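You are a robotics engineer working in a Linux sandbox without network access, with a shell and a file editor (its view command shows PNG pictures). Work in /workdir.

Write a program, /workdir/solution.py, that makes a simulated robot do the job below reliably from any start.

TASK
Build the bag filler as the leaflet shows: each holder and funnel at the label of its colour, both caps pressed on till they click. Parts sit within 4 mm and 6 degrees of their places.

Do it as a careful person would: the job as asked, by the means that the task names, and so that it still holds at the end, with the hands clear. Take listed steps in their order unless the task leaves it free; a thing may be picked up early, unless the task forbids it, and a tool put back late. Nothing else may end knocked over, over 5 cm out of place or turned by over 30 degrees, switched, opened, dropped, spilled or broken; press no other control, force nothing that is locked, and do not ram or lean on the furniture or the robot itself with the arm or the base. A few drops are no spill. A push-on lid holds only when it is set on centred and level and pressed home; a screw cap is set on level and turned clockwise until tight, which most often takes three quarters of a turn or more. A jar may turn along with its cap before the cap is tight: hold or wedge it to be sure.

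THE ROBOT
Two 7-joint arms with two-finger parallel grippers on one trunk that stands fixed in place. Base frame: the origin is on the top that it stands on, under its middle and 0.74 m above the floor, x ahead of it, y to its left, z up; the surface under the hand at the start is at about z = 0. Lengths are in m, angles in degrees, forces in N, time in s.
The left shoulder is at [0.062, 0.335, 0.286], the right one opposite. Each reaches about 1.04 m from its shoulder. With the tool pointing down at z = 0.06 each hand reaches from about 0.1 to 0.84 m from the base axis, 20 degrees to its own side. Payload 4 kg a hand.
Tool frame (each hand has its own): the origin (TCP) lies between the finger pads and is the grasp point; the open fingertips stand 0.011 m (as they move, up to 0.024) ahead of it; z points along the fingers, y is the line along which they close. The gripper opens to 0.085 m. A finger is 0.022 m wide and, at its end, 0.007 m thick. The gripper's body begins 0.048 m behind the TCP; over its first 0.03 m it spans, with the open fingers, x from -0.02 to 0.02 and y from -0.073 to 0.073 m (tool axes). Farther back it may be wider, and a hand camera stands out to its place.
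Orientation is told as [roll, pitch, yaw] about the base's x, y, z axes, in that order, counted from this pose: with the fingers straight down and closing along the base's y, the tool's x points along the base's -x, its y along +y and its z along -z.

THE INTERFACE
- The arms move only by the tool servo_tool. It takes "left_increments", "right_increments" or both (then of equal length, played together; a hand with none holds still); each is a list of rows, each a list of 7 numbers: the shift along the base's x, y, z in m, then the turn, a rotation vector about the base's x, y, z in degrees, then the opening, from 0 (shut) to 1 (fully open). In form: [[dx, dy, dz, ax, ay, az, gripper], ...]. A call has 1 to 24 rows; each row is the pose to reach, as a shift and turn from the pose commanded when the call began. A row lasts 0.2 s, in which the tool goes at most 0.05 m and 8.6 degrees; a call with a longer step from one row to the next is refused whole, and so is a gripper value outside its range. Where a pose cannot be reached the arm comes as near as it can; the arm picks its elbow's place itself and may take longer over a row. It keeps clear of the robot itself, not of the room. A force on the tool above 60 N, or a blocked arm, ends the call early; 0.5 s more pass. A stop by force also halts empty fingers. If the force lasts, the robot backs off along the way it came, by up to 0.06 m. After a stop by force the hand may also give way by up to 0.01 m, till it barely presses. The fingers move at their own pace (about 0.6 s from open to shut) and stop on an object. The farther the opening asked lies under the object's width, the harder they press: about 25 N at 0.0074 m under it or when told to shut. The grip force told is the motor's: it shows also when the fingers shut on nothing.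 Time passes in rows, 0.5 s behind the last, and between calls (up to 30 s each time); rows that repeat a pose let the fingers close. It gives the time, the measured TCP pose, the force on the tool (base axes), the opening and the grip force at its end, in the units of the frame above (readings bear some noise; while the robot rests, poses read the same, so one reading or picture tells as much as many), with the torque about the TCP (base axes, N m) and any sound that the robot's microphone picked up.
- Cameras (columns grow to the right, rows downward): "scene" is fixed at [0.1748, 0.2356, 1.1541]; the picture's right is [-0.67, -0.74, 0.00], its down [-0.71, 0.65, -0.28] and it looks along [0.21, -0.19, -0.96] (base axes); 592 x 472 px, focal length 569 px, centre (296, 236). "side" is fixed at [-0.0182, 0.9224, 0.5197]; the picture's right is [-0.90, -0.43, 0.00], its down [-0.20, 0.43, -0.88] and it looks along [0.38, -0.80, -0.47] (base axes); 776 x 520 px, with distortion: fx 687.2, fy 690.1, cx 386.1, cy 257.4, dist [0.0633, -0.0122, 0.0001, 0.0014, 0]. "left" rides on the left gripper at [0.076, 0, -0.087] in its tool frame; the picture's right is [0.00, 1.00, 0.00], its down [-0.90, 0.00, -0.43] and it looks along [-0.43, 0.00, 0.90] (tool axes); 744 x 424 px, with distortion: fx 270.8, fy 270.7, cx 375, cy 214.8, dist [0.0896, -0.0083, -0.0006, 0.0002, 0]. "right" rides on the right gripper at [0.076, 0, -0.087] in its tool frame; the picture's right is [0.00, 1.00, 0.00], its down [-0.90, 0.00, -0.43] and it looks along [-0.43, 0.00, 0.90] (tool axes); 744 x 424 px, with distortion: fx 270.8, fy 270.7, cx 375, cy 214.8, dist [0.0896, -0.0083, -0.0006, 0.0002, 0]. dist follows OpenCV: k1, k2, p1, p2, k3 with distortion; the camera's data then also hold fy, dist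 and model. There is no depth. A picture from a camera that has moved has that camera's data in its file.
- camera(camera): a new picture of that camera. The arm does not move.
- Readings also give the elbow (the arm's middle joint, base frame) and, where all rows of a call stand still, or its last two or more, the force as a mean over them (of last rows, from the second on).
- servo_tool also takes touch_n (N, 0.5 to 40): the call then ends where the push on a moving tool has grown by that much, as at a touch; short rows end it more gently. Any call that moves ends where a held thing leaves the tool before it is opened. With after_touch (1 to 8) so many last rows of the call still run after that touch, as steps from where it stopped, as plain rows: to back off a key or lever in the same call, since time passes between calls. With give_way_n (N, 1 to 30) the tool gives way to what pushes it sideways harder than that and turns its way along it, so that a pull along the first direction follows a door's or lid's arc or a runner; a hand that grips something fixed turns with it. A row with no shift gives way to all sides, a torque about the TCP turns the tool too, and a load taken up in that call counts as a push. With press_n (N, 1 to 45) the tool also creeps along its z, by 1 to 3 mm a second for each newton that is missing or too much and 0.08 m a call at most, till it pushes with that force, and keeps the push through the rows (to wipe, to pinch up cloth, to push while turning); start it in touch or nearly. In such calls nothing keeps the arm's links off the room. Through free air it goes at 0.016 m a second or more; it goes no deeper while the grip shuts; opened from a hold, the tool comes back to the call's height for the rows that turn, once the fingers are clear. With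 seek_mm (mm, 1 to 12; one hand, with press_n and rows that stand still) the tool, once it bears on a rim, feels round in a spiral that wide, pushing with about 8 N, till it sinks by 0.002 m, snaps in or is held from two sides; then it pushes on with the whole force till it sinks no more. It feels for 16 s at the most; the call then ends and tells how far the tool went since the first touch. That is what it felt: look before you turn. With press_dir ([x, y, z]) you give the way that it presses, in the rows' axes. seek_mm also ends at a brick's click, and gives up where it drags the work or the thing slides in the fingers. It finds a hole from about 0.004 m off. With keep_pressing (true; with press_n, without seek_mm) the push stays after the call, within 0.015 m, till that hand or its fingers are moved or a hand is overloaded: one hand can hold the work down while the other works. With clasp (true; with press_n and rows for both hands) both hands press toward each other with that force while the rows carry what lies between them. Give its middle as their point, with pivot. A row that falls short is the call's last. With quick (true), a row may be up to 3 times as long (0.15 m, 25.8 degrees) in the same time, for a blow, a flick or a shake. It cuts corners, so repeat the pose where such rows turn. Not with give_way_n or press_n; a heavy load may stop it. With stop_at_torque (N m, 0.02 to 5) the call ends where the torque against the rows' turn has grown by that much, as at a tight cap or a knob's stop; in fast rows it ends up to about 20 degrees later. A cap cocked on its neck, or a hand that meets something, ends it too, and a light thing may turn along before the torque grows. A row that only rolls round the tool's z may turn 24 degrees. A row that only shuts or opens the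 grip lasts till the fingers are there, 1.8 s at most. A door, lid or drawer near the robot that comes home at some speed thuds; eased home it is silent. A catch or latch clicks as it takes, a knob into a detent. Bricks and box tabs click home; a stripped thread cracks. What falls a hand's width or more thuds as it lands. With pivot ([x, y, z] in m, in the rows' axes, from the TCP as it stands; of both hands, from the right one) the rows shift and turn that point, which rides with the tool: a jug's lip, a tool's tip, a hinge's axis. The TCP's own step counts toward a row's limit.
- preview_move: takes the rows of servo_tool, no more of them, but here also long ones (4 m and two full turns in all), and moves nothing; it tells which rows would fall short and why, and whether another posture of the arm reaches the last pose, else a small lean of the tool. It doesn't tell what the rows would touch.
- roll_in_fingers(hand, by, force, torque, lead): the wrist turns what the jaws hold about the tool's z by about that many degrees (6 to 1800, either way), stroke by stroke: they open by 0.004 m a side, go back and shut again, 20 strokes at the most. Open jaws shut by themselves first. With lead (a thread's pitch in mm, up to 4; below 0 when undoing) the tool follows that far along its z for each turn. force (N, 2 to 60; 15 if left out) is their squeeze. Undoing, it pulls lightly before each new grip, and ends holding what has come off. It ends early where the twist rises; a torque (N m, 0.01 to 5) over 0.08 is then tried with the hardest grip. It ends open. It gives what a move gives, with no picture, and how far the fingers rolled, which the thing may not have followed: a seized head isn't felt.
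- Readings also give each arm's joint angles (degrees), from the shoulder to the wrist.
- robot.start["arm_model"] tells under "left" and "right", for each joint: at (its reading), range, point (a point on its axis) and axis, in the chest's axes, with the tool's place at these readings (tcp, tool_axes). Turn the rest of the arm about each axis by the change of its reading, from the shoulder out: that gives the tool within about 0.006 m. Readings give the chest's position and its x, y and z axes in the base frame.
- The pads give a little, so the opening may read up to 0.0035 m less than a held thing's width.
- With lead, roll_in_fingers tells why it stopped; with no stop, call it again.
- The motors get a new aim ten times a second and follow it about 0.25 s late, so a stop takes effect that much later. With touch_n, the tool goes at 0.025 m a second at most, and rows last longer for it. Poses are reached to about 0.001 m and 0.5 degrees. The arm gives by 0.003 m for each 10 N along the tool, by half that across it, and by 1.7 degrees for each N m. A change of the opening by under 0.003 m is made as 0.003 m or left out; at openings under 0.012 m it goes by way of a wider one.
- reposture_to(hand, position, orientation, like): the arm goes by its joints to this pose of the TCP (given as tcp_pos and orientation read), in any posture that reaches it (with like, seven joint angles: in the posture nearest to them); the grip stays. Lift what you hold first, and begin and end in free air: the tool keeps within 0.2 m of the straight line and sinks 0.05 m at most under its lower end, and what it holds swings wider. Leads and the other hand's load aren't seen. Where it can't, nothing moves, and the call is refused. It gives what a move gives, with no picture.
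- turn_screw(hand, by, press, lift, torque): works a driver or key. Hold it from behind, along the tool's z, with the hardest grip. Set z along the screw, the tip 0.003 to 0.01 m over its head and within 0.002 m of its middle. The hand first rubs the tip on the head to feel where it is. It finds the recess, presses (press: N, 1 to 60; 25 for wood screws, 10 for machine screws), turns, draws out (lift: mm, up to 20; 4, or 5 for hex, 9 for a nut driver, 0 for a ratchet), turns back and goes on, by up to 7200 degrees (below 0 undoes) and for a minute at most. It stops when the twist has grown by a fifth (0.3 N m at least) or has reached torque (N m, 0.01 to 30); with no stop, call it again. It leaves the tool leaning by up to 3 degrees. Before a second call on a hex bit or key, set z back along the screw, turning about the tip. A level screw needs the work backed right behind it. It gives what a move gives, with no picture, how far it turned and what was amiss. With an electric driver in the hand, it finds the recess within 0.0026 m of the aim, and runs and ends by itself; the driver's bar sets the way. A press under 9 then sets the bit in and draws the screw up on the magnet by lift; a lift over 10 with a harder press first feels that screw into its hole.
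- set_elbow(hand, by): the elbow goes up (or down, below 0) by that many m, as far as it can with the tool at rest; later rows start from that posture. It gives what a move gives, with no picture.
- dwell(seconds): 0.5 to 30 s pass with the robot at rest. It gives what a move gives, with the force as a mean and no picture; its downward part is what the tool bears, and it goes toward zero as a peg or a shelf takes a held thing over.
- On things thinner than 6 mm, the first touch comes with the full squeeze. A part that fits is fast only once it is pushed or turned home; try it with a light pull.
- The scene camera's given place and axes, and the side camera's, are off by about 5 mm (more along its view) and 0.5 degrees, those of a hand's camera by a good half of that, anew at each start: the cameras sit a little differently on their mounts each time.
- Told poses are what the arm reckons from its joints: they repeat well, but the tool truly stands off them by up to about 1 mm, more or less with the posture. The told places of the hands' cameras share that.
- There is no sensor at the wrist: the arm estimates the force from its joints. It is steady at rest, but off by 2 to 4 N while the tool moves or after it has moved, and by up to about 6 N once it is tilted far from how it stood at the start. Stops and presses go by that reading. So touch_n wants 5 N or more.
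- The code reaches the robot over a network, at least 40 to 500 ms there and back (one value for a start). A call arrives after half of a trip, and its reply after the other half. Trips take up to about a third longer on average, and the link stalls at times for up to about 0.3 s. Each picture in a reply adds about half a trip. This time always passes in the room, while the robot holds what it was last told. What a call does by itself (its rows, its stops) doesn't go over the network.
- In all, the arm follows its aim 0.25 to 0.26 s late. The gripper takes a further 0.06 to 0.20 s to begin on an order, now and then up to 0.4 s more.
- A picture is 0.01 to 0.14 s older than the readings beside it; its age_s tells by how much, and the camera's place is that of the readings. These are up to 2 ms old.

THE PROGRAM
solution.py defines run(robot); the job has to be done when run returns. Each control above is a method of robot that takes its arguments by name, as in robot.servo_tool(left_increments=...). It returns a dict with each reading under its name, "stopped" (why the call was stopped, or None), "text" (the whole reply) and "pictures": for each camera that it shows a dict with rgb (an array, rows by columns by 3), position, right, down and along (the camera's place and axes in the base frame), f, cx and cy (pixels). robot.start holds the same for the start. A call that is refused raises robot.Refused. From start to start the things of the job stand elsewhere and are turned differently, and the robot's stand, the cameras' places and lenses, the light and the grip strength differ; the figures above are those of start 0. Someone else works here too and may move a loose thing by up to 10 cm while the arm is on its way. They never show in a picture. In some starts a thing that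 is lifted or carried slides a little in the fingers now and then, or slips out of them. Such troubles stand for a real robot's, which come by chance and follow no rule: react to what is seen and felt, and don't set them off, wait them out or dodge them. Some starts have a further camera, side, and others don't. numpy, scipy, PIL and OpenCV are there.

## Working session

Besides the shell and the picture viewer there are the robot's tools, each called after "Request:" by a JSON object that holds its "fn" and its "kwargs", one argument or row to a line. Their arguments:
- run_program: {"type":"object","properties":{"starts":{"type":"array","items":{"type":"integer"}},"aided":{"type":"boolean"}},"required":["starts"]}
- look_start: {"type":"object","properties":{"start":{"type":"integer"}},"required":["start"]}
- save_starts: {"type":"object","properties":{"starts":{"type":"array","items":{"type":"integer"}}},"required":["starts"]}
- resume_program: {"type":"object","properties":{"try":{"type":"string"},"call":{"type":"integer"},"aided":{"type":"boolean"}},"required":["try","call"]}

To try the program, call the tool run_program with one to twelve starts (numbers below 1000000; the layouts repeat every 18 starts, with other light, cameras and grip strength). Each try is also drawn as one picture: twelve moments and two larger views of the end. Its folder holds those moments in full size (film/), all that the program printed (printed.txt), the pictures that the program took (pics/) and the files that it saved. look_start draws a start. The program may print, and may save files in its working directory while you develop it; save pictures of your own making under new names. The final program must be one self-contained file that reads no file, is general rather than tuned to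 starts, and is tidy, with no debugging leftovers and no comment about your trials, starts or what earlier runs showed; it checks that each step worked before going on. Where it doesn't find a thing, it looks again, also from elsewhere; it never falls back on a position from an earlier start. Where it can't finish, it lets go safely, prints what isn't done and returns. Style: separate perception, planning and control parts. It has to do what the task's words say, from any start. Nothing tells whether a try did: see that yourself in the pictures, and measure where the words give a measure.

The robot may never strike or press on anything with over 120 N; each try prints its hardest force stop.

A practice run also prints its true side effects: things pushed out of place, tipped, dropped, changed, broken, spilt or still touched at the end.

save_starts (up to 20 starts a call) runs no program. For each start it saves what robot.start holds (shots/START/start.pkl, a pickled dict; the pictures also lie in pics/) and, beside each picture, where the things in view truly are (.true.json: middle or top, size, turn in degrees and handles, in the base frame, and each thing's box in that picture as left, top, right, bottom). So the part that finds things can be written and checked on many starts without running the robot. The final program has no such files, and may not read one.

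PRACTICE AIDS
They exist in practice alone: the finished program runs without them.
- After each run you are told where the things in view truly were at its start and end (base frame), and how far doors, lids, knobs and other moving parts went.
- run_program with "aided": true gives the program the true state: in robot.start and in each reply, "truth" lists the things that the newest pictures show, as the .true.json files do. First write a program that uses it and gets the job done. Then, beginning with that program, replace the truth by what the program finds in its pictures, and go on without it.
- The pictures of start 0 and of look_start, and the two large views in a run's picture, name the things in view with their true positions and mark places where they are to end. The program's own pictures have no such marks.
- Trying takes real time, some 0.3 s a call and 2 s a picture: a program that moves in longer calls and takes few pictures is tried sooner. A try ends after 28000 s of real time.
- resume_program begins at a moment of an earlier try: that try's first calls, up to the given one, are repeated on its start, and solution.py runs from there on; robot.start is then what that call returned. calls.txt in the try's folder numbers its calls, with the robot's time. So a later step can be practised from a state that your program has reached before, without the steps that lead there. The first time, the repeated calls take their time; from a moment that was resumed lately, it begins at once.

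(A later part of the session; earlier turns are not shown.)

```bash
cd /workdir && cat src/32_scene.py src/40_kin.py
```

```text
# ======================================================================================================
# Perception: the state of the job
# ======================================================================================================

RESTING = stiffness((0.01, 0.01, 0.0002, 0.3, 0.3, 10))
STANDING = stiffness((0.005, 0.005, 0.0002, 0.1, 0.1, 2))
SET_DOWN = stiffness((0.003, 0.003, 0.001, 2, 2, 3))
DOUBTFUL = 0.27
SEATED_METRES, SEATED_DEGREES = 0.003, 4.0


@dataclass(eq=False)
class Slot:
    """A place in the filler: its pose on the base, how far its part goes in, and the slot whose part takes it.
    A part that has to be pressed home is let go that much short of its place."""
    name: str
    kind: Kind
    colour: str
    pose: np.ndarray
    depth: float
    host: "Slot" = None
    short: float = 0.0

    def takes(self, thing):
        return (thing.kind, thing.colour) == (self.kind, self.colour)


def leaflet_steps(colours):
    """The slots, step by step as the leaflet fills them, for labels of these colours."""
    stations = [(x / 1000, colour) for x, colour in zip(STATIONS, colours)]
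    ends = [(x / 1000, name) for x, name in zip(ENDS, ("first", "second"))]
    holders = [Slot(f"{colour} holder", HOLDER, colour, shift(x, 0, 0.018), 0.008) for x, colour in stations]
    uprights = [Slot(f"{name} upright", UPRIGHT, "brown", shift(x, 0, 0.006), 0.02) for x, name in ends]
    deck = Slot("deck", DECK, "", shift(z=0.124), 0.022)
    caps = [Slot(f"{name} cap", CAP, "black", shift(x, 0, 0.134), 0.007, deck, 0.005) for x, name in ends]
    funnels = [Slot(f"{colour} funnel", FUNNEL, colour, shift(x, 0, 0.09), 0.044, deck) for x, colour in stations]
    stoppers = [Slot(f"stopper of the {funnel.name}", STOPPER, "white", funnel.pose @ shift(z=0.031), 0.016, funnel)
                for funnel in funnels]
    return [holders, uprights, [deck], caps, funnels, stoppers]


def spins(kind):
    """The turns about its own axis that leave a thing looking the same."""
    return np.array([turn(Z, degrees) for degrees in range(0, 360, kind.period or 15)])


def misfit(thing, pose):
    """How far the thing is from a pose, in m and in degrees, whatever its spin."""
    local = inverse(pose) @ thing.pose
    period = thing.kind.period
    spin = abs((heading(local[:, 0]) + period / 2) % period - period / 2) if period else 0
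    return np.linalg.norm(thing.middle - carry(pose, thing.shape.middle)), max(angle_between(local[:3, 2], Z), spin)


def rested(thing):
    """The thing set level, and down on the table or a board, where it nearly is so."""
    lean = angle_between(thing.pose[:3, 2], Z)
    if lean < 4:
        thing.pose = thing.turned(lean * unit(np.cross(thing.pose[:3, 2], Z))).pose
    lowest = carry(thing.pose, thing.shape.corners)[:, 2].min()
    drop = min(lowest, lowest - BOARD_TOP, key=abs)
    if abs(drop) < 0.003:
        thing.pose = shift(z=-drop) @ thing.pose
    return thing


def followed(thing, views, belief, others, reach=0.006):
    """The thing as the views show it near its pose, and how well they bear it out."""
    seen = thing.at(scan(thing, views, square_of_shifts(X, Y, reach, 0.001))[1])
    plain = fit(thing.at(thing.pose), views, belief, others, (4, 3, 2, 2))
    seen = likeliest([plain, fit(seen, views, belief, others, (4, 3, 2, 2), thing.pose)], views, others)
    return support(seen, views, others), seen


def seen_in_hand(thing, view, downs):
    """The held thing as the view shows it: as it was gripped, else slid along one of the downs, else turned too."""
    axes, pads = view.tool[:3, :3], shift(*view.tool[:3, 3])
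    across = axes[:, 1]

    def slid(direction, distance):
        along = unit(direction - across * (direction @ across))
        belief = stiffness((0.00007, 0.001, 0.002, 0.2, 0.2, 0.2), np.column_stack([np.cross(across, along), across, along]))
        return fit(thing.at(shift(*distance * along) @ thing.pose), [view], belief, reaches=(3, 2, 2))

    shifts = square_of_shifts(axes[:, 0], axes[:, 2], 0.018, 0.001)
    turned = sorted((scan(thing.at(pads @ turn(across, pitch) @ inverse(pads) @ thing.pose), [view], shifts)
                     for pitch in range(-40, 41, 4)), key=itemgetter(0))[-3:]
    rivals = {0.0: [slid(np.cross(across, thing.middle - view.eye), 0)],
              0.05: [slid(down, distance) for down in downs for distance in np.arange(0.003, 0.02, 0.002)],
              0.22: [fit(thing.at(pose), [view], stiffness((0.005, 0.001, 0.003, 0.4, 4, 0.4), axes)) for _, pose in turned]}
    best = {doubt: likeliest(guesses, [view]) for doubt, guesses in rivals.items()}
    return best[max(best, key=lambda doubt: max(support(best[doubt], [view]) - doubt, DOUBTFUL))]


class Scene:
    """Where everything is, as far as the pictures have shown it."""

    def __init__(self, room, base, views):
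        self.room, self.base = room, base
        self.steps = leaflet_steps(label_colours(base, views)[1])
        self.slots = [slot for step in self.steps for slot in step]
        self.loose, self.seated, self.fixtures = [], {}, []
        self.find_fixtures(views)

    @property
    def things(self):
        return [self.base, *self.fixtures, *self.loose, *self.seated.values()]

    def others(self, thing):
        return [other for other in self.things if other is not thing]

    def part_in(self, slot):
        return Thing(slot.kind, self.base.pose @ slot.pose, slot.colour)

    def move_base(self, pose):
        for part in self.seated.values():
            part.pose = pose @ inverse(self.base.pose) @ part.pose
        self.base.pose = pose

    def open_slots(self):
        """The empty slots of the first step that has any."""
        return next(filter(None, ([slot for slot in step if slot not in self.seated] for step in self.steps)), [])

    def missing(self):
        """How many parts of each kind and colour are neither in their slots nor known elsewhere."""
        wanted = Counter((slot.kind, slot.colour) for slot in self.slots if slot not in self.seated)
        return wanted - Counter((thing.kind, thing.colour) for thing in self.loose)

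    def is_gone(self, thing, views):
        """Whether the views show the thing's place well, and not the thing."""
        views, others = nearest_views(views, thing.middle, 4) if views else [], self.others(thing)
        if edge_evidence(thing, views, others)[1] < 25 or support(thing, views, others) > DOUBTFUL:
            return False
        return followed(thing, views, RESTING, others, 0.003)[0] < LIKELY

    def shows(self, thing, view, belief):
        """The thing as the view shows it near its pose; None if it isn't there, or seems another way round."""
        others = self.others(thing)
        score, seen = followed(thing, [view], belief, others)
        rivals = [fit(rival, [view], belief, others) for rival in seen.flipped() if thing.kind is HOLDER and not thing.examined]
        return seen if score > LIKELY and likeliest([seen, *rivals], [view], others) is seen else None

    def still_has(self, thing, view, reach):
        """Whether the view shows the loose thing that near its pose. It then takes the new pose."""
        seen = self.shows(thing, view, RESTING)
        if seen is None or misfit(seen, thing.pose)[0] > reach:
            return False
        thing.pose = seen.pose
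        return True

    def goal(self, slot):
        """The slot's part where it is to be let go."""
        return Thing(slot.kind, shift(z=slot.short) @ self.base.pose @ slot.pose, slot.colour)

    def locate(self, slot, view, held):
        """The slot's goal, going by the view of what takes its part; None if that doesn't show."""
        host = self.seated.get(slot.host, self.base)
        score, seen = followed(host, [view], STANDING, [*self.others(host), held])
        if score < LIKELY:
            return None
        if host is self.base:
            self.move_base(seen.pose)
            return self.goal(slot)
        host.pose = seen.pose
        return self.goal(slot).at(shift(z=slot.short) @ levelled(host.pose @ inverse(slot.host.pose) @ slot.pose))

    def is_in(self, thing, slot):
        metres, degrees = misfit(thing, self.part_in(slot).pose)
        return slot.takes(thing) and metres < SEATED_METRES + slot.short and degrees < SEATED_DEGREES * (2 if slot.short else 1)

    def sits_in(self, thing, slot, view):
        """Whether the view shows the thing, which was just set there, in the slot."""
        seen = self.shows(thing, view, SET_DOWN)
        thing.pose = (seen or thing).pose
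        return seen is not None and self.is_in(thing, slot)

    def seat(self, thing, slot):
        self.loose.remove(thing)
        self.seated[slot] = self.part_in(slot)

    def find_fixtures(self, views):
        boards = [fit(Thing(kind, pose), views, FLAT, [self.base])
                  for kind in BOARDS for pose in flat_guesses(kind, BOARD_TOP, views)[:1]]
        self.fixtures = [*boards, find_leaflet(views, self.room)]

    def refit(self, views):
        """Sets the poses right after the cameras' mounts have been."""
        for thing in self.loose:
            rested(fit(thing, nearest_views(views, thing.middle, 6), others=self.things))
        for thing in self.fixtures:
            fit(thing, views, FLAT, [self.base])

    def revise(self, views, anyhow=True):
        """Forgets the parts that the views show to be gone, and looks in them for all that are missing."""
        if self.base.doubted or self.is_gone(self.base, views):
            base = find_base(views)
            self.base.doubted = base is None
            self.move_base((base or self.base).pose)
        self.loose = [thing for thing in self.loose if not self.is_gone(thing, views)]
        self.seated = {slot: part for slot, part in self.seated.items() if not self.is_gone(part, views)}
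        for slot in self.open_slots() if anyhow else []:
            if self.missing()[slot.kind, slot.colour]:
                self.find_at(slot, views)
        missing = self.missing()
        for kind, colour in sorted(missing, key=lambda part: (DECK, UPRIGHT, FUNNEL, HOLDER, CAP, STOPPER).index(part[0])):
            found = [find_deck(views, self.things)] if kind is DECK else \
                find_loose(kind, colour, missing[kind, colour], views, self.things, self.room, anyhow)
            self.loose += [rested(thing) for thing in found if thing]

    def find_at(self, slot, views):
        """Looks for a missing part that has fallen into its slot, or nearly so."""
        goal, things = self.goal(slot), self.things
        views = nearest_views(views, goal.middle, 6)
        if views and not any(accounts_for(thing, goal.middle) for thing in self.loose):
            guesses = [fit(guess, views, others=things, reaches=WIDE) for guess in (leaned(goal, views[:4]), goal)]
            thing = likeliest(guesses, views, things)
            if support(thing, views, things) > LIKELY:
                thing.doubted = True
                self.loose.append(thing)

    def notice(self, view, but=None):
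        """Doubts the loose things that the view doesn't show in their places; whether there are any."""
        gone = [thing for thing in self.loose
                if thing is not but and np.linalg.norm(thing.middle - view.eye) < 0.36 and self.is_gone(thing, [view])]
        for thing in gone:
            thing.doubted = True
        return bool(gone)

    def identify(self, thing, views):
        """Works out anew, from close views, how a loose thing rests. It is forgotten if they don't show it."""
        others, seen = self.others(thing), thing
        if views:
            guesses = [fit(thing.at(thing.pose), views, others=others, reaches=WIDE)]
            if thing.colour:
                guesses += resting_near(thing.kind, thing.colour, thing.middle, views, others, 0.012)
                if max(support(guess, views, others) for guess in guesses) < SURE:
                    guesses += tumbled_near(thing.kind, thing.colour, thing.middle, views, others)
            seen = likeliest(guesses, views, others)
            rivals = [fit(rival.at(scan(rival, views, cube_of_shifts(0.004, 0.001))[1]), views, others=others)
                      for rival in seen.flipped()]
            seen = likeliest([seen, *rivals], views, others, toll=0.5)
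        thing.pose, thing.examined, thing.doubted = rested(seen).pose, True, False
        if support(seen, views, others) < LIKELY:
            self.loose.remove(thing)

# ======================================================================================================
# Planning: the arm's kinematics and its room
# ======================================================================================================

HANDS = ("left", "right")
TOOL_DOWN = np.diag([-1.0, 1.0, -1.0, 1.0])
CAMERA_MOUNT = frame(Y, unit(np.array([-0.903, 0, -0.429])), unit(np.array([-0.429, 0, 0.903])), (0.076, 0, -0.087))
FULL_OPENING = 0.085
UPPER_ARM, FOREARM, WRIST_TO_TCP = 0.4208, 0.3143, 0.3095
JOINT_LOW = np.array([-172, -123, -172, 10, -172, 5, -172])
JOINT_HIGH = np.array([172, 123, 172, 144, 172, 115, 172])
JOINT_RESERVE = np.array([6, 4, 6, 1.5, 6, 4, 6])
STEEPEST_SLOPE = 2.0
SWIVELS = (-75, -55, -40, -25, 0, 25, 40, 55, 75)


def fingertip_lead(opening):
    """How far the fingertips stand ahead of the TCP: the fingers swing on links as they close."""
    return np.sqrt(0.0575 ** 2 - (opening / 2 - 0.0057) ** 2) - 0.0328


def finger_spheres(opening):
    """The pads of both fingers as rows of x, y, z and radius in the tool frame."""
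    tip, inner = fingertip_lead(opening), opening / 2
    return np.array([(x, side * (inner + radius), tip - back, radius)
                     for side in (-1, 1)
                     for back, radius in ((0.003, 0.0037), (0.011, 0.0045), (0.02, 0.0055), (0.031, 0.007))
                     for x in (radius - 0.0115, 0, 0.0115 - radius)])


def finger_corners(opening):
    return np.array([(x, side * (opening / 2 + out), fingertip_lead(opening), 0)
                     for side in (-1, 1) for out in (0, 0.007) for x in (-0.011, 0.011)])


def hand_spheres(opening):
    """The gripper behind its pads, with the wrist and the cameras."""
    tip, inner = fingertip_lead(opening), opening / 2
    knuckle = 0.063 - 0.012 * (1 - opening / FULL_OPENING)
    links = [(inner + 0.009, tip - 0.045, 0.012), (inner + 0.022, tip - 0.052, 0.011),
             ((inner + 0.022 + knuckle) / 2, tip - 0.073, 0.012), (knuckle, tip - 0.094, 0.013),
             (inner / 2 + 0.011, tip / 2 - 0.063, 0.013), (0.035, -0.085, 0.018)]
    rows = [(x, side * y, z, radius) for y, z, radius in links for side in (-1, 1) for x in (-0.007, 0.007)]
    rows += [(0, 0, -0.087, 0.024), (0, 0, -0.11, 0.043), (0, 0, -0.145, 0.048), (0, 0, -0.185, 0.048),
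             (0, 0, -0.225, 0.046), (0, 0, -0.265, 0.046),
             (0.082, 0, -0.098, 0.023), (0.052, 0, -0.112, 0.015), (-0.038, 0, -0.103, 0.022),
             (0.057, -0.027, -0.158, 0.026), (0.057, 0, -0.158, 0.026), (0.057, 0.027, -0.158, 0.026)]
< truncated lines 295-308 >
... """For each pose, the least gap between the spheres and the solids."""
    return (distance_to(solids, spheres_at(np.asarray(poses), spheres)) - spheres[:, 3]).min(1)


class Kinematics:
    """One arm. Postures are rows of seven joint angles, as the robot reads them."""

    LINK_RADII = np.array([0.052, 0.052, 0.052, 0.055, 0.055, 0.05, 0.046, 0.045, 0.045, 0.045])

    def __init__(self, hand):
        side = 1 if hand == "left" else -1
        self.shoulder = np.array([0.06, 0.33 * side, 0.2859])
        self.signs = np.array([-side, 1, side, 1, side, 1, side])
        self.offsets = [self.shoulder, 0 * X, 0.0118 * side * Y, UPPER_ARM * Z, -0.0128 * side * Y,
                        FOREARM * Z, -0.0003 * side * Y]
        self.column = cylinder(0.05, (0, 0.33), *self.shoulder[:2])

    def chain(self, postures):
        """Tool poses, and a point on and the direction of each joint's axis."""
        angles = np.radians(np.atleast_2d(postures) * self.signs)
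        count = len(angles)
        axes, place = np.tile(np.eye(3), (count, 1, 1)), np.zeros((count, 3))
        points, directions = np.zeros((2, count, 7, 3))
        for joint, offset in enumerate(self.offsets):
            about, first, second = (1, 2, 0) if joint % 2 else (2, 0, 1)
            place = place + axes @ offset
            points[:, joint], directions[:, joint] = place, axes[:, :, about] * self.signs[joint]
            cos, sin = np.cos(angles[:, joint, None]), np.sin(angles[:, joint, None])
            a, b = axes[:, :, first].copy(), axes[:, :, second].copy()
            axes[:, :, first], axes[:, :, second] = cos * a + sin * b, cos * b - sin * a
        tools = np.tile(np.eye(4), (count, 1, 1))
        tools[:, :3, :3] = axes * [-1, -1, 1]
        tools[:, :3, 3] = place + WRIST_TO_TCP * axes[:, :, 2]
        return tools, points, directions

    def tool(self, posture):
        return self.chain(posture)[0][0]

    def links(self, postures):
        """Tool poses, and the middles of the spheres that cover the arm from the shoulder to the wrist."""
        tools, points, directions = self.chain(postures)
        shoulder, elbow, wrist = points[:, 1], points[:, 3], points[:, 5]
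        spheres = [shoulder + share * (elbow - shoulder) for share in (0.25, 0.5, 0.75)]
        spheres += [elbow + side * directions[:, 3] for side in (-0.022, 0.022)]
        spheres += [elbow + share * (wrist - elbow) for share in (0.25, 0.5, 0.75)]
        spheres += [wrist + side * directions[:, 5] for side in (-0.015, 0.015)]
        return tools, np.stack(spheres, 1)

    def follow(self, postures, goal, steps=6):
        """Where the arm ends when it takes the tool straight to the goal with the least joint motion."""
        postures = np.array(np.atleast_2d(postures), float)
        for left in list(range(steps, 0, -1)) + [1, 1, 1]:
            tools, points, directions = self.chain(postures)
            miss = np.hstack([goal[..., :3, 3] - tools[:, :3, 3], Rotation.from_matrix(
                goal[..., :3, :3] @ tools[:, :3, :3].transpose(0, 2, 1)).as_rotvec()])
            jacobian = np.concatenate([np.cross(directions, tools[:, None, :3, 3] - points), directions], 2)
            weights = np.linalg.solve(jacobian.transpose(0, 2, 1) @ jacobian + 1e-5 * np.eye(6), miss[..., None])
            postures += np.degrees(np.clip(jacobian @ weights / left, -0.5, 0.5))[..., 0]
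        return postures, (np.linalg.norm(miss, axis=1) < 0.001) & in_range(postures)

    def track(self, posture, poses):
        """The postures in which the arm takes the tool through closely spaced poses, as far as it gets."""
        postures = []
        for pose in poses:
            posture, good = self.follow(posture, pose, steps=1)
            if not good[0]:
                break
            postures.append(posture[0])
        return np.reshape(postures, (-1, 7))

    def postures(self, goal, swivels=SWIVELS):
        """Postures within the joints' ranges that put the tool at the goal, for some swivels of the elbow."""
        to_wrist = goal[:3, 3] - WRIST_TO_TCP * goal[:3, 2] - self.shoulder
        span = np.linalg.norm(to_wrist)
        if not 0.23 < span < 0.735:
            return np.zeros((0, 7))
        bend = np.arccos((span ** 2 - UPPER_ARM ** 2 - FOREARM ** 2) / (2 * UPPER_ARM * FOREARM))
        along = (span ** 2 + UPPER_ARM ** 2 - FOREARM ** 2) / (2 * span)
        aside = unit(np.cross(Z, to_wrist))
        above = np.cross(to_wrist / span, aside)
        guesses = []
        for swivel in np.radians(swivels):
            elbow = along * to_wrist / span + np.sqrt(UPPER_ARM ** 2 - along ** 2) * (
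                np.cos(swivel) * above + np.sin(swivel) * aside)
            upper, fore = unit(elbow), unit(to_wrist - elbow)
            hinge = unit(np.cross(upper, fore))
            shoulder = np.column_stack([np.cross(hinge, upper), hinge, upper])
            wrist = np.array([np.cross(hinge, fore), hinge, fore]) @ goal[:3, :3] * [-1, -1, 1]
            guesses += [np.r_[self._ball_angles(shoulder, flip), bend, self._ball_angles(wrist, 1)] for flip in (1, -1)]
        postures, good = self.follow(np.degrees(guesses) * self.signs, goal, steps=1)
        return postures[good & in_range(postures, JOINT_RESERVE)]

    def aimed(self, postures, directions):
        """The postures with their wrists bent so that the tool points along the directions."""
        straight = self.chain(postures * [1, 1, 1, 1, 0, 0, 0])[0][:, :3, :3] * [-1, -1, 1]
        x, y, z = np.einsum("nij,ni->jn", straight, unit(directions))
        wrists = np.degrees(np.column_stack([np.arctan2(y, x), np.arccos(np.clip(z, -1, 1))])) * self.signs[4:6]
        return np.hstack([postures[:, :4], wrists, postures[:, 6:]])

    @staticmethod
    def _ball_angles(axes, flip):
        return (np.arctan2(flip * axes[1, 2], flip * axes[0, 2]), flip * np.arccos(np.clip(axes[2, 2], -1, 1)),
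                np.arctan2(flip * axes[2, 1], -flip * axes[2, 0]))

    def solids(self, posture):
        """The whole arm as an obstacle."""
        tools, middles = self.links(posture)
        hand = gripper_spheres(FULL_OPENING)
        hand = hand[(hand[:, 3] > 0.02) | (hand[:, 0] == 0)]
        balls = list(zip(middles[0], self.LINK_RADII + 0.015)) + list(zip(carry(tools[0], hand[:, :3]), hand[:, 3] + 0.02))
        return [self.column] + [Solid(shift(*middle), (radius,) * 3, radius) for middle, radius in balls]


class Space:
    """What one arm, with the spheres that ride on its tool, has to keep clear of."""

    LINK_GAP, LEAST_LINK_GAP = 0.022, 0.006

    def __init__(self, arm, solids, riders, gap=0.018):
        self.arm, self.solids, self.riders, self.gap = arm, solids, riders, gap

    def link_gaps(self, postures):
        return (distance_to(self.solids, self.arm.links(postures)[1]) - self.arm.LINK_RADII).min(1)

    def gaps(self, postures):
        """For each posture, the least gap of the links and the least gap of what rides on the tool."""
        tools, middles = self.arm.links(postures)
        points = np.hstack([middles, spheres_at(tools, self.riders)])
        outside = distance_to(self.solids, points) - np.r_[self.arm.LINK_RADII, self.riders[:, 3]]
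        links, riders = np.split(outside, [middles.shape[1]], axis=1)
        points = points[:, middles.shape[1]:]
        own = distance_to([self.arm.column], points)
        for sphere in range(3):
            own = np.minimum(own, np.linalg.norm(points - middles[:, sphere, None], axis=2) - 0.06)
        return links.min(1), np.minimum(riders, own - self.riders[:, 3]).min(1)

    def clear_along(self, postures):
        """Whether a run of postures is free. Near an end that is tight it may be as tight as that end."""
        gone = np.r_[0, np.cumsum(np.abs(np.diff(postures, axis=0)).max(1))]
        for gaps, wanted in zip(self.gaps(postures), (self.LINK_GAP, self.gap)):
            allowed = np.minimum(gaps[0] + 0.0003 * gone, gaps[-1] + 0.0003 * (gone[-1] - gone)) - 0.002
            if (gaps < np.minimum(wanted, allowed)).any():
                return False
        return True

    def passable(self, start, end):
        return all(self.clear_along(joint_line(start, end, spacing)) for spacing in (10.0, 2.0))

    def lead_on(self, postures, onward, gap):
        """Which of the postures let the tool go on through the onward poses, the links clear by gap."""
        good = self.link_gaps(postures) > gap
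        for pose in onward:
            postures, reached = self.arm.follow(postures, pose)
            good &= reached & (self.link_gaps(postures) > gap)
        return good

    def postures(self, goal, onward=()):
        postures = self.arm.postures(goal)
        return postures[self.lead_on(postures, onward, self.LINK_GAP)] if len(postures) else postures

    def route(self, start, goal, onward=(), seed=0):
        """Closely spaced postures from start to a goal pose or a goal posture; None if none are found."""
        if np.ndim(goal) == 1:
            ends = np.array([goal], float)
        else:
            line = pose_line(self.arm.tool(start), goal, 0.015, 3.0)
            run = self.arm.track(start, line)
            if len(run) == len(line) and self.lead_on(run[-1:], onward, self.LINK_GAP * 0.7)[0] \
                    and self.clear_along(np.vstack([start, run])):
                return run
            ends = self.postures(goal, onward)
        if not len(ends):
            return None
        corners = self._search(start, ends, np.random.default_rng(seed))
        return corners and np.vstack([joint_line(a, b, 3.0)[1:] for a, b in itertools.pairwise(corners)])

    def _search(self, start, ends, chance):
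        """The corners of a short free path through a net of postures, whose strands are checked as needed."""
        nearest = ends[np.argmin(joint_travel(ends, start))]
        if self.passable(start, nearest):
            return [start, nearest]
        nodes = np.vstack([start, ends, self._samples(start, ends, chance)])
        lengths = joint_travel(nodes[:, None], nodes[None]) + 5
        near = lengths <= np.quantile(lengths, 0.12, axis=1)
        net, checked = np.where(near | near.T, lengths, 0), set()
        for _ in range(400):
            totals, before = dijkstra(csr_matrix(net), indices=0, return_predecessors=True)
            path = [1 + np.argmin(totals[1:1 + len(ends)])]
            if np.isinf(totals[path[0]]):
                return None
            while path[-1]:
                path.append(before[path[-1]])
            blocked = [(a, b) for a, b in itertools.pairwise(path)
                       if (a, b) not in checked and not self.passable(nodes[a], nodes[b])]
            if not blocked:
                return self._shortened(list(nodes[path[::-1]]))
            checked.update(itertools.pairwise(path))
            for a, b in blocked:
                net[a, b] = net[b, a] = 0
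        return None

    def _samples(self, start, ends, chance, count=3000):
        """Free postures scattered between start and ends, the tool pointing much as it does there."""
        ends = ends[chance.choice(len(ends), count, p=softmax(-joint_travel(ends, start) / 80))]
        shares, spreads = chance.uniform(size=(count, 1)), chance.uniform(4, 45, (count, 1))
        postures = start + shares * (ends - start) + spreads * chance.normal(size=(count, 7)) * [1, 1, 1, 0.6, 0, 0, 0.3]
        aims = (1 - shares) * self.arm.tool(start)[:3, 2] + shares * self.arm.chain(ends)[0][:, :3, 2]
        postures = self.arm.aimed(postures, aims + 0.15 * chance.normal(size=(count, 3)))
        postures = postures[in_range(postures, 2 * JOINT_RESERVE)]
        postures = postures[self.link_gaps(postures) > self.LINK_GAP + 0.005]
        return postures[self._free(postures)][:350]

    def _free(self, postures):
        links, riders = self.gaps(postures)
        return (links > self.LINK_GAP) & (riders > self.gap)

    def _shortened(self, corners):
        for _ in range(3):
            index = 1
            while index < len(corners) - 1:
                before, here, after = corners[index - 1:index + 2]
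                if self.passable(before, after):
                    del corners[index]
                    continue
                nearer = (before + 3 * here + after) / 5
                if self._free(nearer)[0] and self.passable(before, nearer) and self.passable(nearer, after):
                    corners[index] = nearer
                index += 1
        return corners

    def lowered(self, start, route):
        """The route with the tool kept as low as there is room for, so that a load has not far to fall."""
        postures = route = np.vstack([start, route])
        tools, rooms, free = self.arm.chain(route)[0], np.zeros(len(route)), np.ones(len(route), bool)
        free[[0, -1]] = False
        for depth in np.arange(0.008, 0.3, 0.008):
            postures, reached = self.arm.follow(postures, shift(z=-depth) @ tools, steps=1)
            free &= reached & self._free(postures)
            rooms[free] = depth - 0.004
        gone = np.r_[0, np.cumsum(np.linalg.norm(np.diff(tools[:, :3, 3], axis=0), axis=1))]
        drops = (rooms + STEEPEST_SLOPE * np.abs(gone - gone[:, None])).min(1)
        for share in (1, 0.8, 0.5):
            postures, reached = self.arm.follow(route, np.array([shift(z=-share * drop) for drop in drops]) @ tools)
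            run = np.vstack([joint_line(a, b, 3.0)[1:] for a, b in itertools.pairwise(postures)])
            if reached.all() and self.clear_along(np.vstack([start, run])):
                return run
        return route[1:]

    def safe_drift(self, posture, route):
        """How many of the route's tool poses the arm can run through while it picks its elbow itself."""
        run = self.arm.track(posture, self.arm.chain(route)[0])
        if not len(run):
            return 0
        planned = route[:len(run)]
        floor = np.minimum(self.link_gaps(planned) - 0.004, 2 * self.LEAST_LINK_GAP)
        good = (self.link_gaps(run) > floor) & (np.abs(run - planned).max(1) < 32)
        good &= self.gaps((run + planned) / 2)[1] > np.minimum(self.gaps(planned)[1], self.gap) - 0.008
        return len(run) if good.all() else int(np.argmin(good))


def in_range(postures, reserve=0):
    return ((postures > JOINT_LOW + reserve) & (postures < JOINT_HIGH - reserve)).all(-1)


def joint_travel(a, b):
    return np.linalg.norm((a - b) * [1, 1, 1, 1, 0.7, 0.7, 0.5], axis=-1)


def joint_line(start, end, spacing):
    return np.linspace(start, end, int(np.abs(end - start).max() / spacing) + 2)


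def pose_line(start, end, metres, degrees):
    """Poses after start, up to end, in equal steps no longer than given."""
    step = step_between(start, end)
    count = int(max(np.linalg.norm(step[:3]) / metres, np.degrees(np.linalg.norm(step[3:])) / degrees)) + 1
    return [nudged(start, step * (index + 1) / count) for index in range(count)]
```

```bash
cd /workdir && sed -n 44,66p src/40_kin.py && cat src/50_plan.py
```

```text
    rows = [(x, side * y, z, radius) for y, z, radius in links for side in (-1, 1) for x in (-0.007, 0.007)]
    rows += [(0, 0, -0.087, 0.024), (0, 0, -0.11, 0.043), (0, 0, -0.145, 0.048), (0, 0, -0.185, 0.048),
             (0, 0, -0.225, 0.046), (0, 0, -0.265, 0.046),
             (0.082, 0, -0.098, 0.023), (0.052, 0, -0.112, 0.015), (-0.038, 0, -0.103, 0.022),
             (0.057, -0.027, -0.158, 0.026), (0.057, 0, -0.158, 0.026), (0.057, 0.027, -0.158, 0.026)]
    return np.array(rows)


def gripper_spheres(opening):
    return np.vstack([finger_spheres(opening), hand_spheres(opening)])


def spheres_at(poses, spheres):
    """The spheres' middles for each of the poses."""
    return spheres[:, :3] @ poses[:, :3, :3].transpose(0, 2, 1) + poses[:, None, :3, 3]


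def sphere_gaps(solids, poses, spheres):
    """For each pose, the least gap between the spheres and the solids."""
    return (distance_to(solids, spheres_at(np.asarray(poses), spheres)) - spheres[:, 3]).min(1)


class Kinematics:


# ======================================================================================================
# Planning: grasps and transfers
# ======================================================================================================

PARKED = {"left": np.array([-60.0, -12, 0, 124, 0, 68, 0]), "right": np.array([-15.0, -12, 0, 124, 0, 68, 0])}
SIDE_PADDING, LEAST_GAP, TRAVEL_GAP = 0.0018, 0.0012, 0.018
FINGER_ROOMS = (0.01, 0.006, 0.0035)
MOST_TILT, TILT_UNIT = 68, 20


@dataclass(eq=False)
class Grip:
    """The tool's pose in the frame of the thing that it holds, the thing's width there, and how poor a hold it is."""
    tool: np.ndarray
    width: float
    cost: float = 0.0


def grips_about(point, width, bites, cost=0.0, turned=np.eye(4)):
    """Grips from all round the y axis through a point, the fingertips so far past it (mm; the best first)."""
    return [Grip(shift(*np.divide(point, 1000)) @ turned @ turn(Y, pitch) @ TOOL_DOWN
                 @ shift(z=bite / 1000 - fingertip_lead(width / 1000)), width / 1000, cost + 0.4 * rank)
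            for rank, bite in enumerate(bites) for pitch in range(-165, 181, 15)]


GRIPS = {
    HOLDER: grips_about((0, 0, 26), 36, (-4, -10, -15)) + grips_about((0, 0, 26), 52, (-4, -8), 0.2, turn(Z, 90)),
    UPRIGHT: grips_about((0, 0, 105), 12, (8,), 0, turn(Z, 90)) + grips_about((0, 0, 100), 58, (8, 4), 0.6),
    DECK: [grip for x in (0, 20, -20, 40, -40) for grip in grips_about((x, 0, 5), 58, (9, 3.5), abs(x) / 30)],
    CAP: grips_about((0, 0, 9), 22.6, (6.5, 4.5, 2.5)) + grips_about((0, 0, 11), 22.6, (2, 0), 1.5)
    + grips_about((0, 0, 9.5), 19, (7, 3), 1.5, turn(X, 90)),
    FUNNEL: grips_about((0, 0, 75), 58, (11, 6)),
    STOPPER: grips_about((0, 0, 68.5), 17.8, (8.5, 4)) + grips_about((0, 0, 64), 17.8, (2, 0, -2), 0.8)
    + grips_about((0, 0, 17), 31, (6,), 1.5),
}
PRESS_RUN = 0.008
FINGERTIPS_OVER_CAP = Grip(shift(z=CAP.shape.high[2] + PRESS_RUN + fingertip_lead(0)) @ TOOL_DOWN, 0.0)
SLOT_TILTS = {HOLDER: 50, UPRIGHT: 35, DECK: 35, CAP: 68, FUNNEL: 62, STOPPER: 62}


@cache
def close_solids(kind):
    """Solids that wrap a thing closely, in its own frame."""
    if kind is LEAFLET:
        return [box((-0.222, 0.222), (-0.168, 0.168), (-0.1, 0.009))]
    solids = []
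    for body in kind.shape.bodies:
        for low, high in itertools.pairwise(body.rings):
            layers = np.linspace(low, high, int(abs(high[1] - low[1]) / 0.0045) + 2) if high[0] > low[0] else []
            for a, b in itertools.pairwise(layers):
                half_x, half_y, corner = np.maximum(a, b)[1:] + SIDE_PADDING
                solids.append(Solid(shift(*body.middle[:2], (a[0] + b[0]) / 2), (half_x, half_y, (b[0] - a[0]) / 2), corner))
    return solids


@cache
def rough_solids(kind):
    """One solid round the whole thing."""
    if kind is LEAFLET:
        return close_solids(kind)
    half = (kind.shape.high - kind.shape.low) / 2
    return [Solid(shift(*kind.shape.middle), tuple(half), 0 if kind.period else half[0])]


def solids_of(things, wrap):
    return [solid.moved(thing.pose) for thing in things for solid in wrap(thing.kind)]


def load_spheres(load):
    """Spheres on the skin of a held thing, in the tool frame."""
    points = load.thing.shape.points
    points = points[np.unique(np.round(points / 0.014), axis=0, return_index=True)[1]]
    return np.insert(carry(inverse(load.grip.tool), points), 3, 0.003, axis=1)


@cache
def working_spheres(opening):
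    """The gripper for work at close quarters: exact at the fingertips, with some allowance farther back."""
    return np.vstack([finger_corners(opening), finger_spheres(opening), hand_spheres(opening) + [0, 0, 0, 0.002]])


def tilts_of(tools):
    return np.degrees(np.arccos(np.clip(-tools[..., 2, 2], -1, 1)))


@dataclass(eq=False)
class Stance:
    """How a hand takes or sets a thing. Empty, it comes from or goes to its hover; loaded, it rises or sinks."""
    hand: str
    grip: Grip
    thing: Thing
    spin: np.ndarray
    cost: float
    opening: float = 0.0
    back: np.ndarray = None
    rise: float = 0.0

    @property
    def tool(self):
        return self.thing.pose @ self.spin @ self.grip.tool

    @property
    def hover(self):
        return shift(*self.back) @ self.tool

    @property
    def above(self):
        return shift(z=self.rise) @ self.tool


@dataclass
class Transfer:
    """One thing, taken and set down in one grip: into a slot or, without one, at a free spot."""
    thing: Thing
    taking: Stance
    setting: Stance
    slot: Slot = None


class Planner:
    """Plans for one arm at a time, the other being parked."""

    def __init__(self, scene, without=(), chance=None):
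        self.room, self.chance = scene.room, chance
        self.arms = {hand: Kinematics(hand) for hand in HANDS}
        things = [thing for thing in scene.things if thing not in without]
        self.close = self.room.solids + [arm.column for arm in self.arms.values()] + solids_of(things, close_solids)
        rough = self.room.solids + solids_of(things, rough_solids)
        self.spaces = {hand: Space(self.arms[hand], rough + self.arms[idle].solids(PARKED[idle]), gripper_spheres(0))
                       for hand, idle in itertools.permutations(HANDS)}

    def _drafts(self, hand, thing, grip, most_tilt):
        """The stances in which the closed gripper is clear and the wrist within reach; the cheapest first."""
        turns = spins(thing.kind)
        tools = thing.pose @ turns @ grip.tool
        to_wrist = tools[:, :3, 3] - WRIST_TO_TCP * tools[:, :3, 2] - self.arms[hand].shoulder
        spans, tilts = np.linalg.norm(to_wrist, axis=1), tilts_of(tools)
        chosen = np.flatnonzero((tilts < most_tilt) & (spans > 0.235) & (spans < 0.73))
        if not len(chosen):
            return []
        tools, spheres = tools[chosen], working_spheres(grip.width)
        gaps = distance_to(self.close, spheres_at(tools, spheres), 0.06) - spheres[:, 3]
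        sight = np.linspace((0.015, 0, 0), CAMERA_MOUNT[:3, 3] - 0.08 * Z, 8)
        costs = (tilts[chosen] / TILT_UNIT + 2 * ramp(spans[chosen], 0.66, 0.73) + 0.5 * ramp(spans[chosen], 0.28, 0.235)
                 + 0.3 * (1 - (unit(to_wrist[chosen] * [1, 1, 0]) * tools[:, :3, 0]).sum(1))
                 + ramp(gaps[:, spheres[:, 2] < fingertip_lead(grip.width) - 0.015].min(1), 0.025, 0)
                 + (distance_to(self.close, spheres_at(tools, sight), 0.01).min(1) < 0))
        if self.chance:
            costs += self.chance.uniform(0, 1.5, len(costs))
        return [Stance(hand, grip, thing, turns[chosen[index]], costs[index])
                for index in np.argsort(costs) if gaps[index].min() > LEAST_GAP]

    @staticmethod
    def _way_out(poses, spheres, close, rough, load=np.zeros((0, 4))):
        """The index of the first of the poses, from the fifth on, that is in free air or, by a wall, as free as any,
        and how tight it is there, from 0 to 1. The index is None if the way is barred."""
        gaps = np.minimum(sphere_gaps(rough, poses, np.vstack([spheres, load]))[4:], TRAVEL_GAP + 0.003)
        end = 4 + np.argmax(gaps > gaps.max() - 0.001)
        passable = gaps.max() > -0.012 and sphere_gaps(close, poses[:end + 1], spheres).min() > LEAST_GAP
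        return end if passable else None, ramp(gaps.max(), TRAVEL_GAP, 0.005)

    def _completed(self, stance):
        """The stance with its opening and its ways in and out; None if there are none or the arm can't go them."""
        tool, grip, thing, distances = stance.tool, stance.grip, stance.thing, np.arange(0, 0.2, 0.01)
        space = self.spaces[stance.hand]
        close, rough = self.close + solids_of([thing], close_solids), space.solids + solids_of([thing], rough_solids)
        ways = (-tool[:3, 2], Z, unit(Z + unit((space.arm.shoulder - thing.middle) * [1, 1, 0])))
        for rank, (way, room) in enumerate(itertools.product(ways, FINGER_ROOMS)):
            opening = min(grip.width + 2 * room, FULL_OPENING)
            spheres = working_spheres(opening)
            if sphere_gaps(self.close, [tool], spheres[spheres[:, 3] > 0.004])[0] < room / 3 and room > FINGER_ROOMS[-1]:
                continue
            back, cramped = self._way_out([shift(*distance * way) @ tool for distance in distances], spheres, close, rough)
            if back and cramped < 1:
                break
        else:
            return None
        rise, tight = self._way_out([shift(z=distance) @ tool for distance in distances], working_spheres(grip.width),
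                                    self.close, space.solids, load_spheres(stance))
        if not rise:
            return None
        stance = replace(stance, cost=stance.cost + 0.25 * rank + 3 * (cramped + tight), opening=opening,
                         back=max(distances[back], 0.07) * way, rise=distances[rise])
        return stance if len(space.postures(stance.hover, [tool, stance.above, tool])) else None

    def _best(self, drafts, most_cost=np.inf):
        best = None
        for draft in drafts:
            if draft.cost >= (best.cost if best else most_cost):
                break
            best = min(filter(None, (best, self._completed(draft))), key=attrgetter("cost"), default=None)
        return best

    def setting(self, hand, grip, goal, most_tilt=MOST_TILT):
        """The stance in which the hand sets what it holds at the goal; None if there is none."""
        return self._best(self._drafts(hand, goal, grip, most_tilt))

    def transfer(self, thing, goal, most_tilt=MOST_TILT, hands=HANDS):
        """The cheapest pair of stances that takes the thing to the goal in one grip; None if there is none."""
        def bound(grip):
            return grip.cost + sum(tilts_of(end.pose @ spins(end.kind) @ grip.tool).min() for end in (thing, goal)) / TILT_UNIT

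        best, least = None, np.inf
        for grip, hand in itertools.product(sorted(GRIPS[thing.kind], key=bound), hands):
            settings = bound(grip) < least - 0.3 and self._drafts(hand, goal, grip, most_tilt)
            takings = settings and self._drafts(hand, thing, grip, MOST_TILT)
            taking = takings and self._best(takings, least - grip.cost - settings[0].cost)
            setting = taking and self._best(settings, least - grip.cost - taking.cost)
            if setting:
                best, least = Transfer(thing, taking, setting), grip.cost + taking.cost + setting.cost
        return best

    def free_spots(self, thing, hand, shunned, count=3):
        """Places on the table or a board where the thing has room, well within the hand's reach; the best first."""
        spots = np.vstack([ground_grid(TABLE_XS[::4], TABLE_YS[::4], z).reshape(-1, 3) for z in (0, BOARD_TOP)])
        reaches = np.linalg.norm((spots - self.arms[hand].shoulder)[:, :2], axis=1)
        spots = spots[self.room.has_table_at(spots) & (spots[:, 0] > 0.12) & (np.abs(reaches - 0.43) < 0.2)]
        spots = spots[np.linalg.norm(spots - shunned, axis=1) > 0.2] if shunned is not None else spots
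        radius = np.ptp(thing.shape.corners, axis=0).max() / 2 + 0.012
        patch = square_of_shifts(X, Y, radius, radius / 3)
        patches = spots[:, None] + patch[np.linalg.norm(patch, axis=1) < 1.1 * radius]
        spots = spots[(distance_to(self.close, patches + 0.003 * Z).min(1) > 0.002)
                      & (distance_to(self.close, patches - 0.003 * Z).max(1) < 0)]
        merits = (np.minimum(distance_to(self.close, spots + 0.05 * Z), 0.04) + distance_to(self.close, spots + 0.12 * Z)
                  - 0.3 * np.abs(np.linalg.norm((spots - self.arms[hand].shoulder)[:, :2], axis=1) - 0.38)
                  - 0.05 * np.linalg.norm(spots - thing.middle, axis=1))
        chosen = []
        for spot in spots[np.argsort(-merits)]:
            if len(chosen) < count and all(np.linalg.norm(spot - other) > 0.08 for other in chosen):
                chosen.append(spot)
        return chosen

    def rests(self, thing, hand, shunned=None):
        """The thing at free spots, with several headings: standing at first, then lying."""
        spots = self.free_spots(thing, hand, shunned)
        for tip, spot in itertools.product(thing.kind.tips[:2], spots):
            for yaw in range(0, (thing.kind.period or 1) if tip[2, 2] > 0.9 else 360, 45):
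                yield thing.at(shift(*spot) @ turn(Z, yaw) @ thing.shape.resting(tip))

    def asides(self, thing, shunned=None):
        """Transfers of the thing to free spots."""
        for hand in sorted(HANDS, key=lambda hand: np.linalg.norm(self.arms[hand].shoulder - thing.middle)):
            if any(self._best(self._drafts(hand, thing, grip, MOST_TILT)) for grip in GRIPS[thing.kind]):
                yield from filter(None, (self.transfer(thing, rest, hands=[hand]) for rest in self.rests(thing, hand, shunned)))

    def towards(self, thing, goal, stops):
        """The first transfer of a way that takes the thing into its slot, at the goal, with so many stops between."""
        if not stops:
            return self.transfer(thing, goal, SLOT_TILTS[thing.kind])
        firsts = itertools.islice(self.asides(thing), 30 if stops == 1 else 3)
        return next((first for first in firsts if self.towards(first.setting.thing, goal, stops - 1)), None)


def next_transfer(scene, chance=None):
    """What to move next: a part into an open slot, else on its way there, else a neighbour out of a part's way."""
    pairs = [(thing, slot) for slot in scene.open_slots() for thing in scene.loose if slot.takes(thing)]
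    pairs.sort(key=lambda pair: (pair[0].pose[2, 2] < 0.99, np.linalg.norm(pair[0].middle - scene.part_in(pair[1]).middle)))
    if chance:
        chance.shuffle(pairs)
    for stops, (thing, slot) in itertools.product(range(3), pairs):
        transfer = Planner(scene, [thing], chance).towards(thing, scene.goal(slot), stops)
        if transfer:
            return transfer if stops else replace(transfer, slot=slot)
    for thing, _ in pairs:
        for neighbour in sorted(scene.loose, key=lambda other: np.linalg.norm(other.middle - thing.middle))[1:]:
            if np.linalg.norm(neighbour.middle - thing.middle) < 0.18:
                for transfer in Planner(scene, [neighbour], chance).asides(neighbour, thing.middle):
                    return transfer
    return None


def other_hand(hand):
    return HANDS[hand == "left"]


def viewpoints(target, distances, bearing):
    """Tool poses from which the hand's camera sees the target, from about that bearing; the best first."""
    sight = carry(CAMERA_MOUNT @ turn(X, 10), Z) - CAMERA_MOUNT[:3, 3]
    choices = sorted(itertools.product(distances, (0, 20, -20, 40, -40), (10, 0, 25, -15)),
                     key=lambda choice: 300 * choice[0] + abs(choice[1]) + abs(choice[2] - 10))
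    return [shift(*target) @ turn(Z, bearing + 180 + aside) @ turn(Y, -lean) @ TOOL_DOWN
            @ shift(*-(CAMERA_MOUNT[:3, 3] + distance * sight)) for distance, aside, lean in choices]
```

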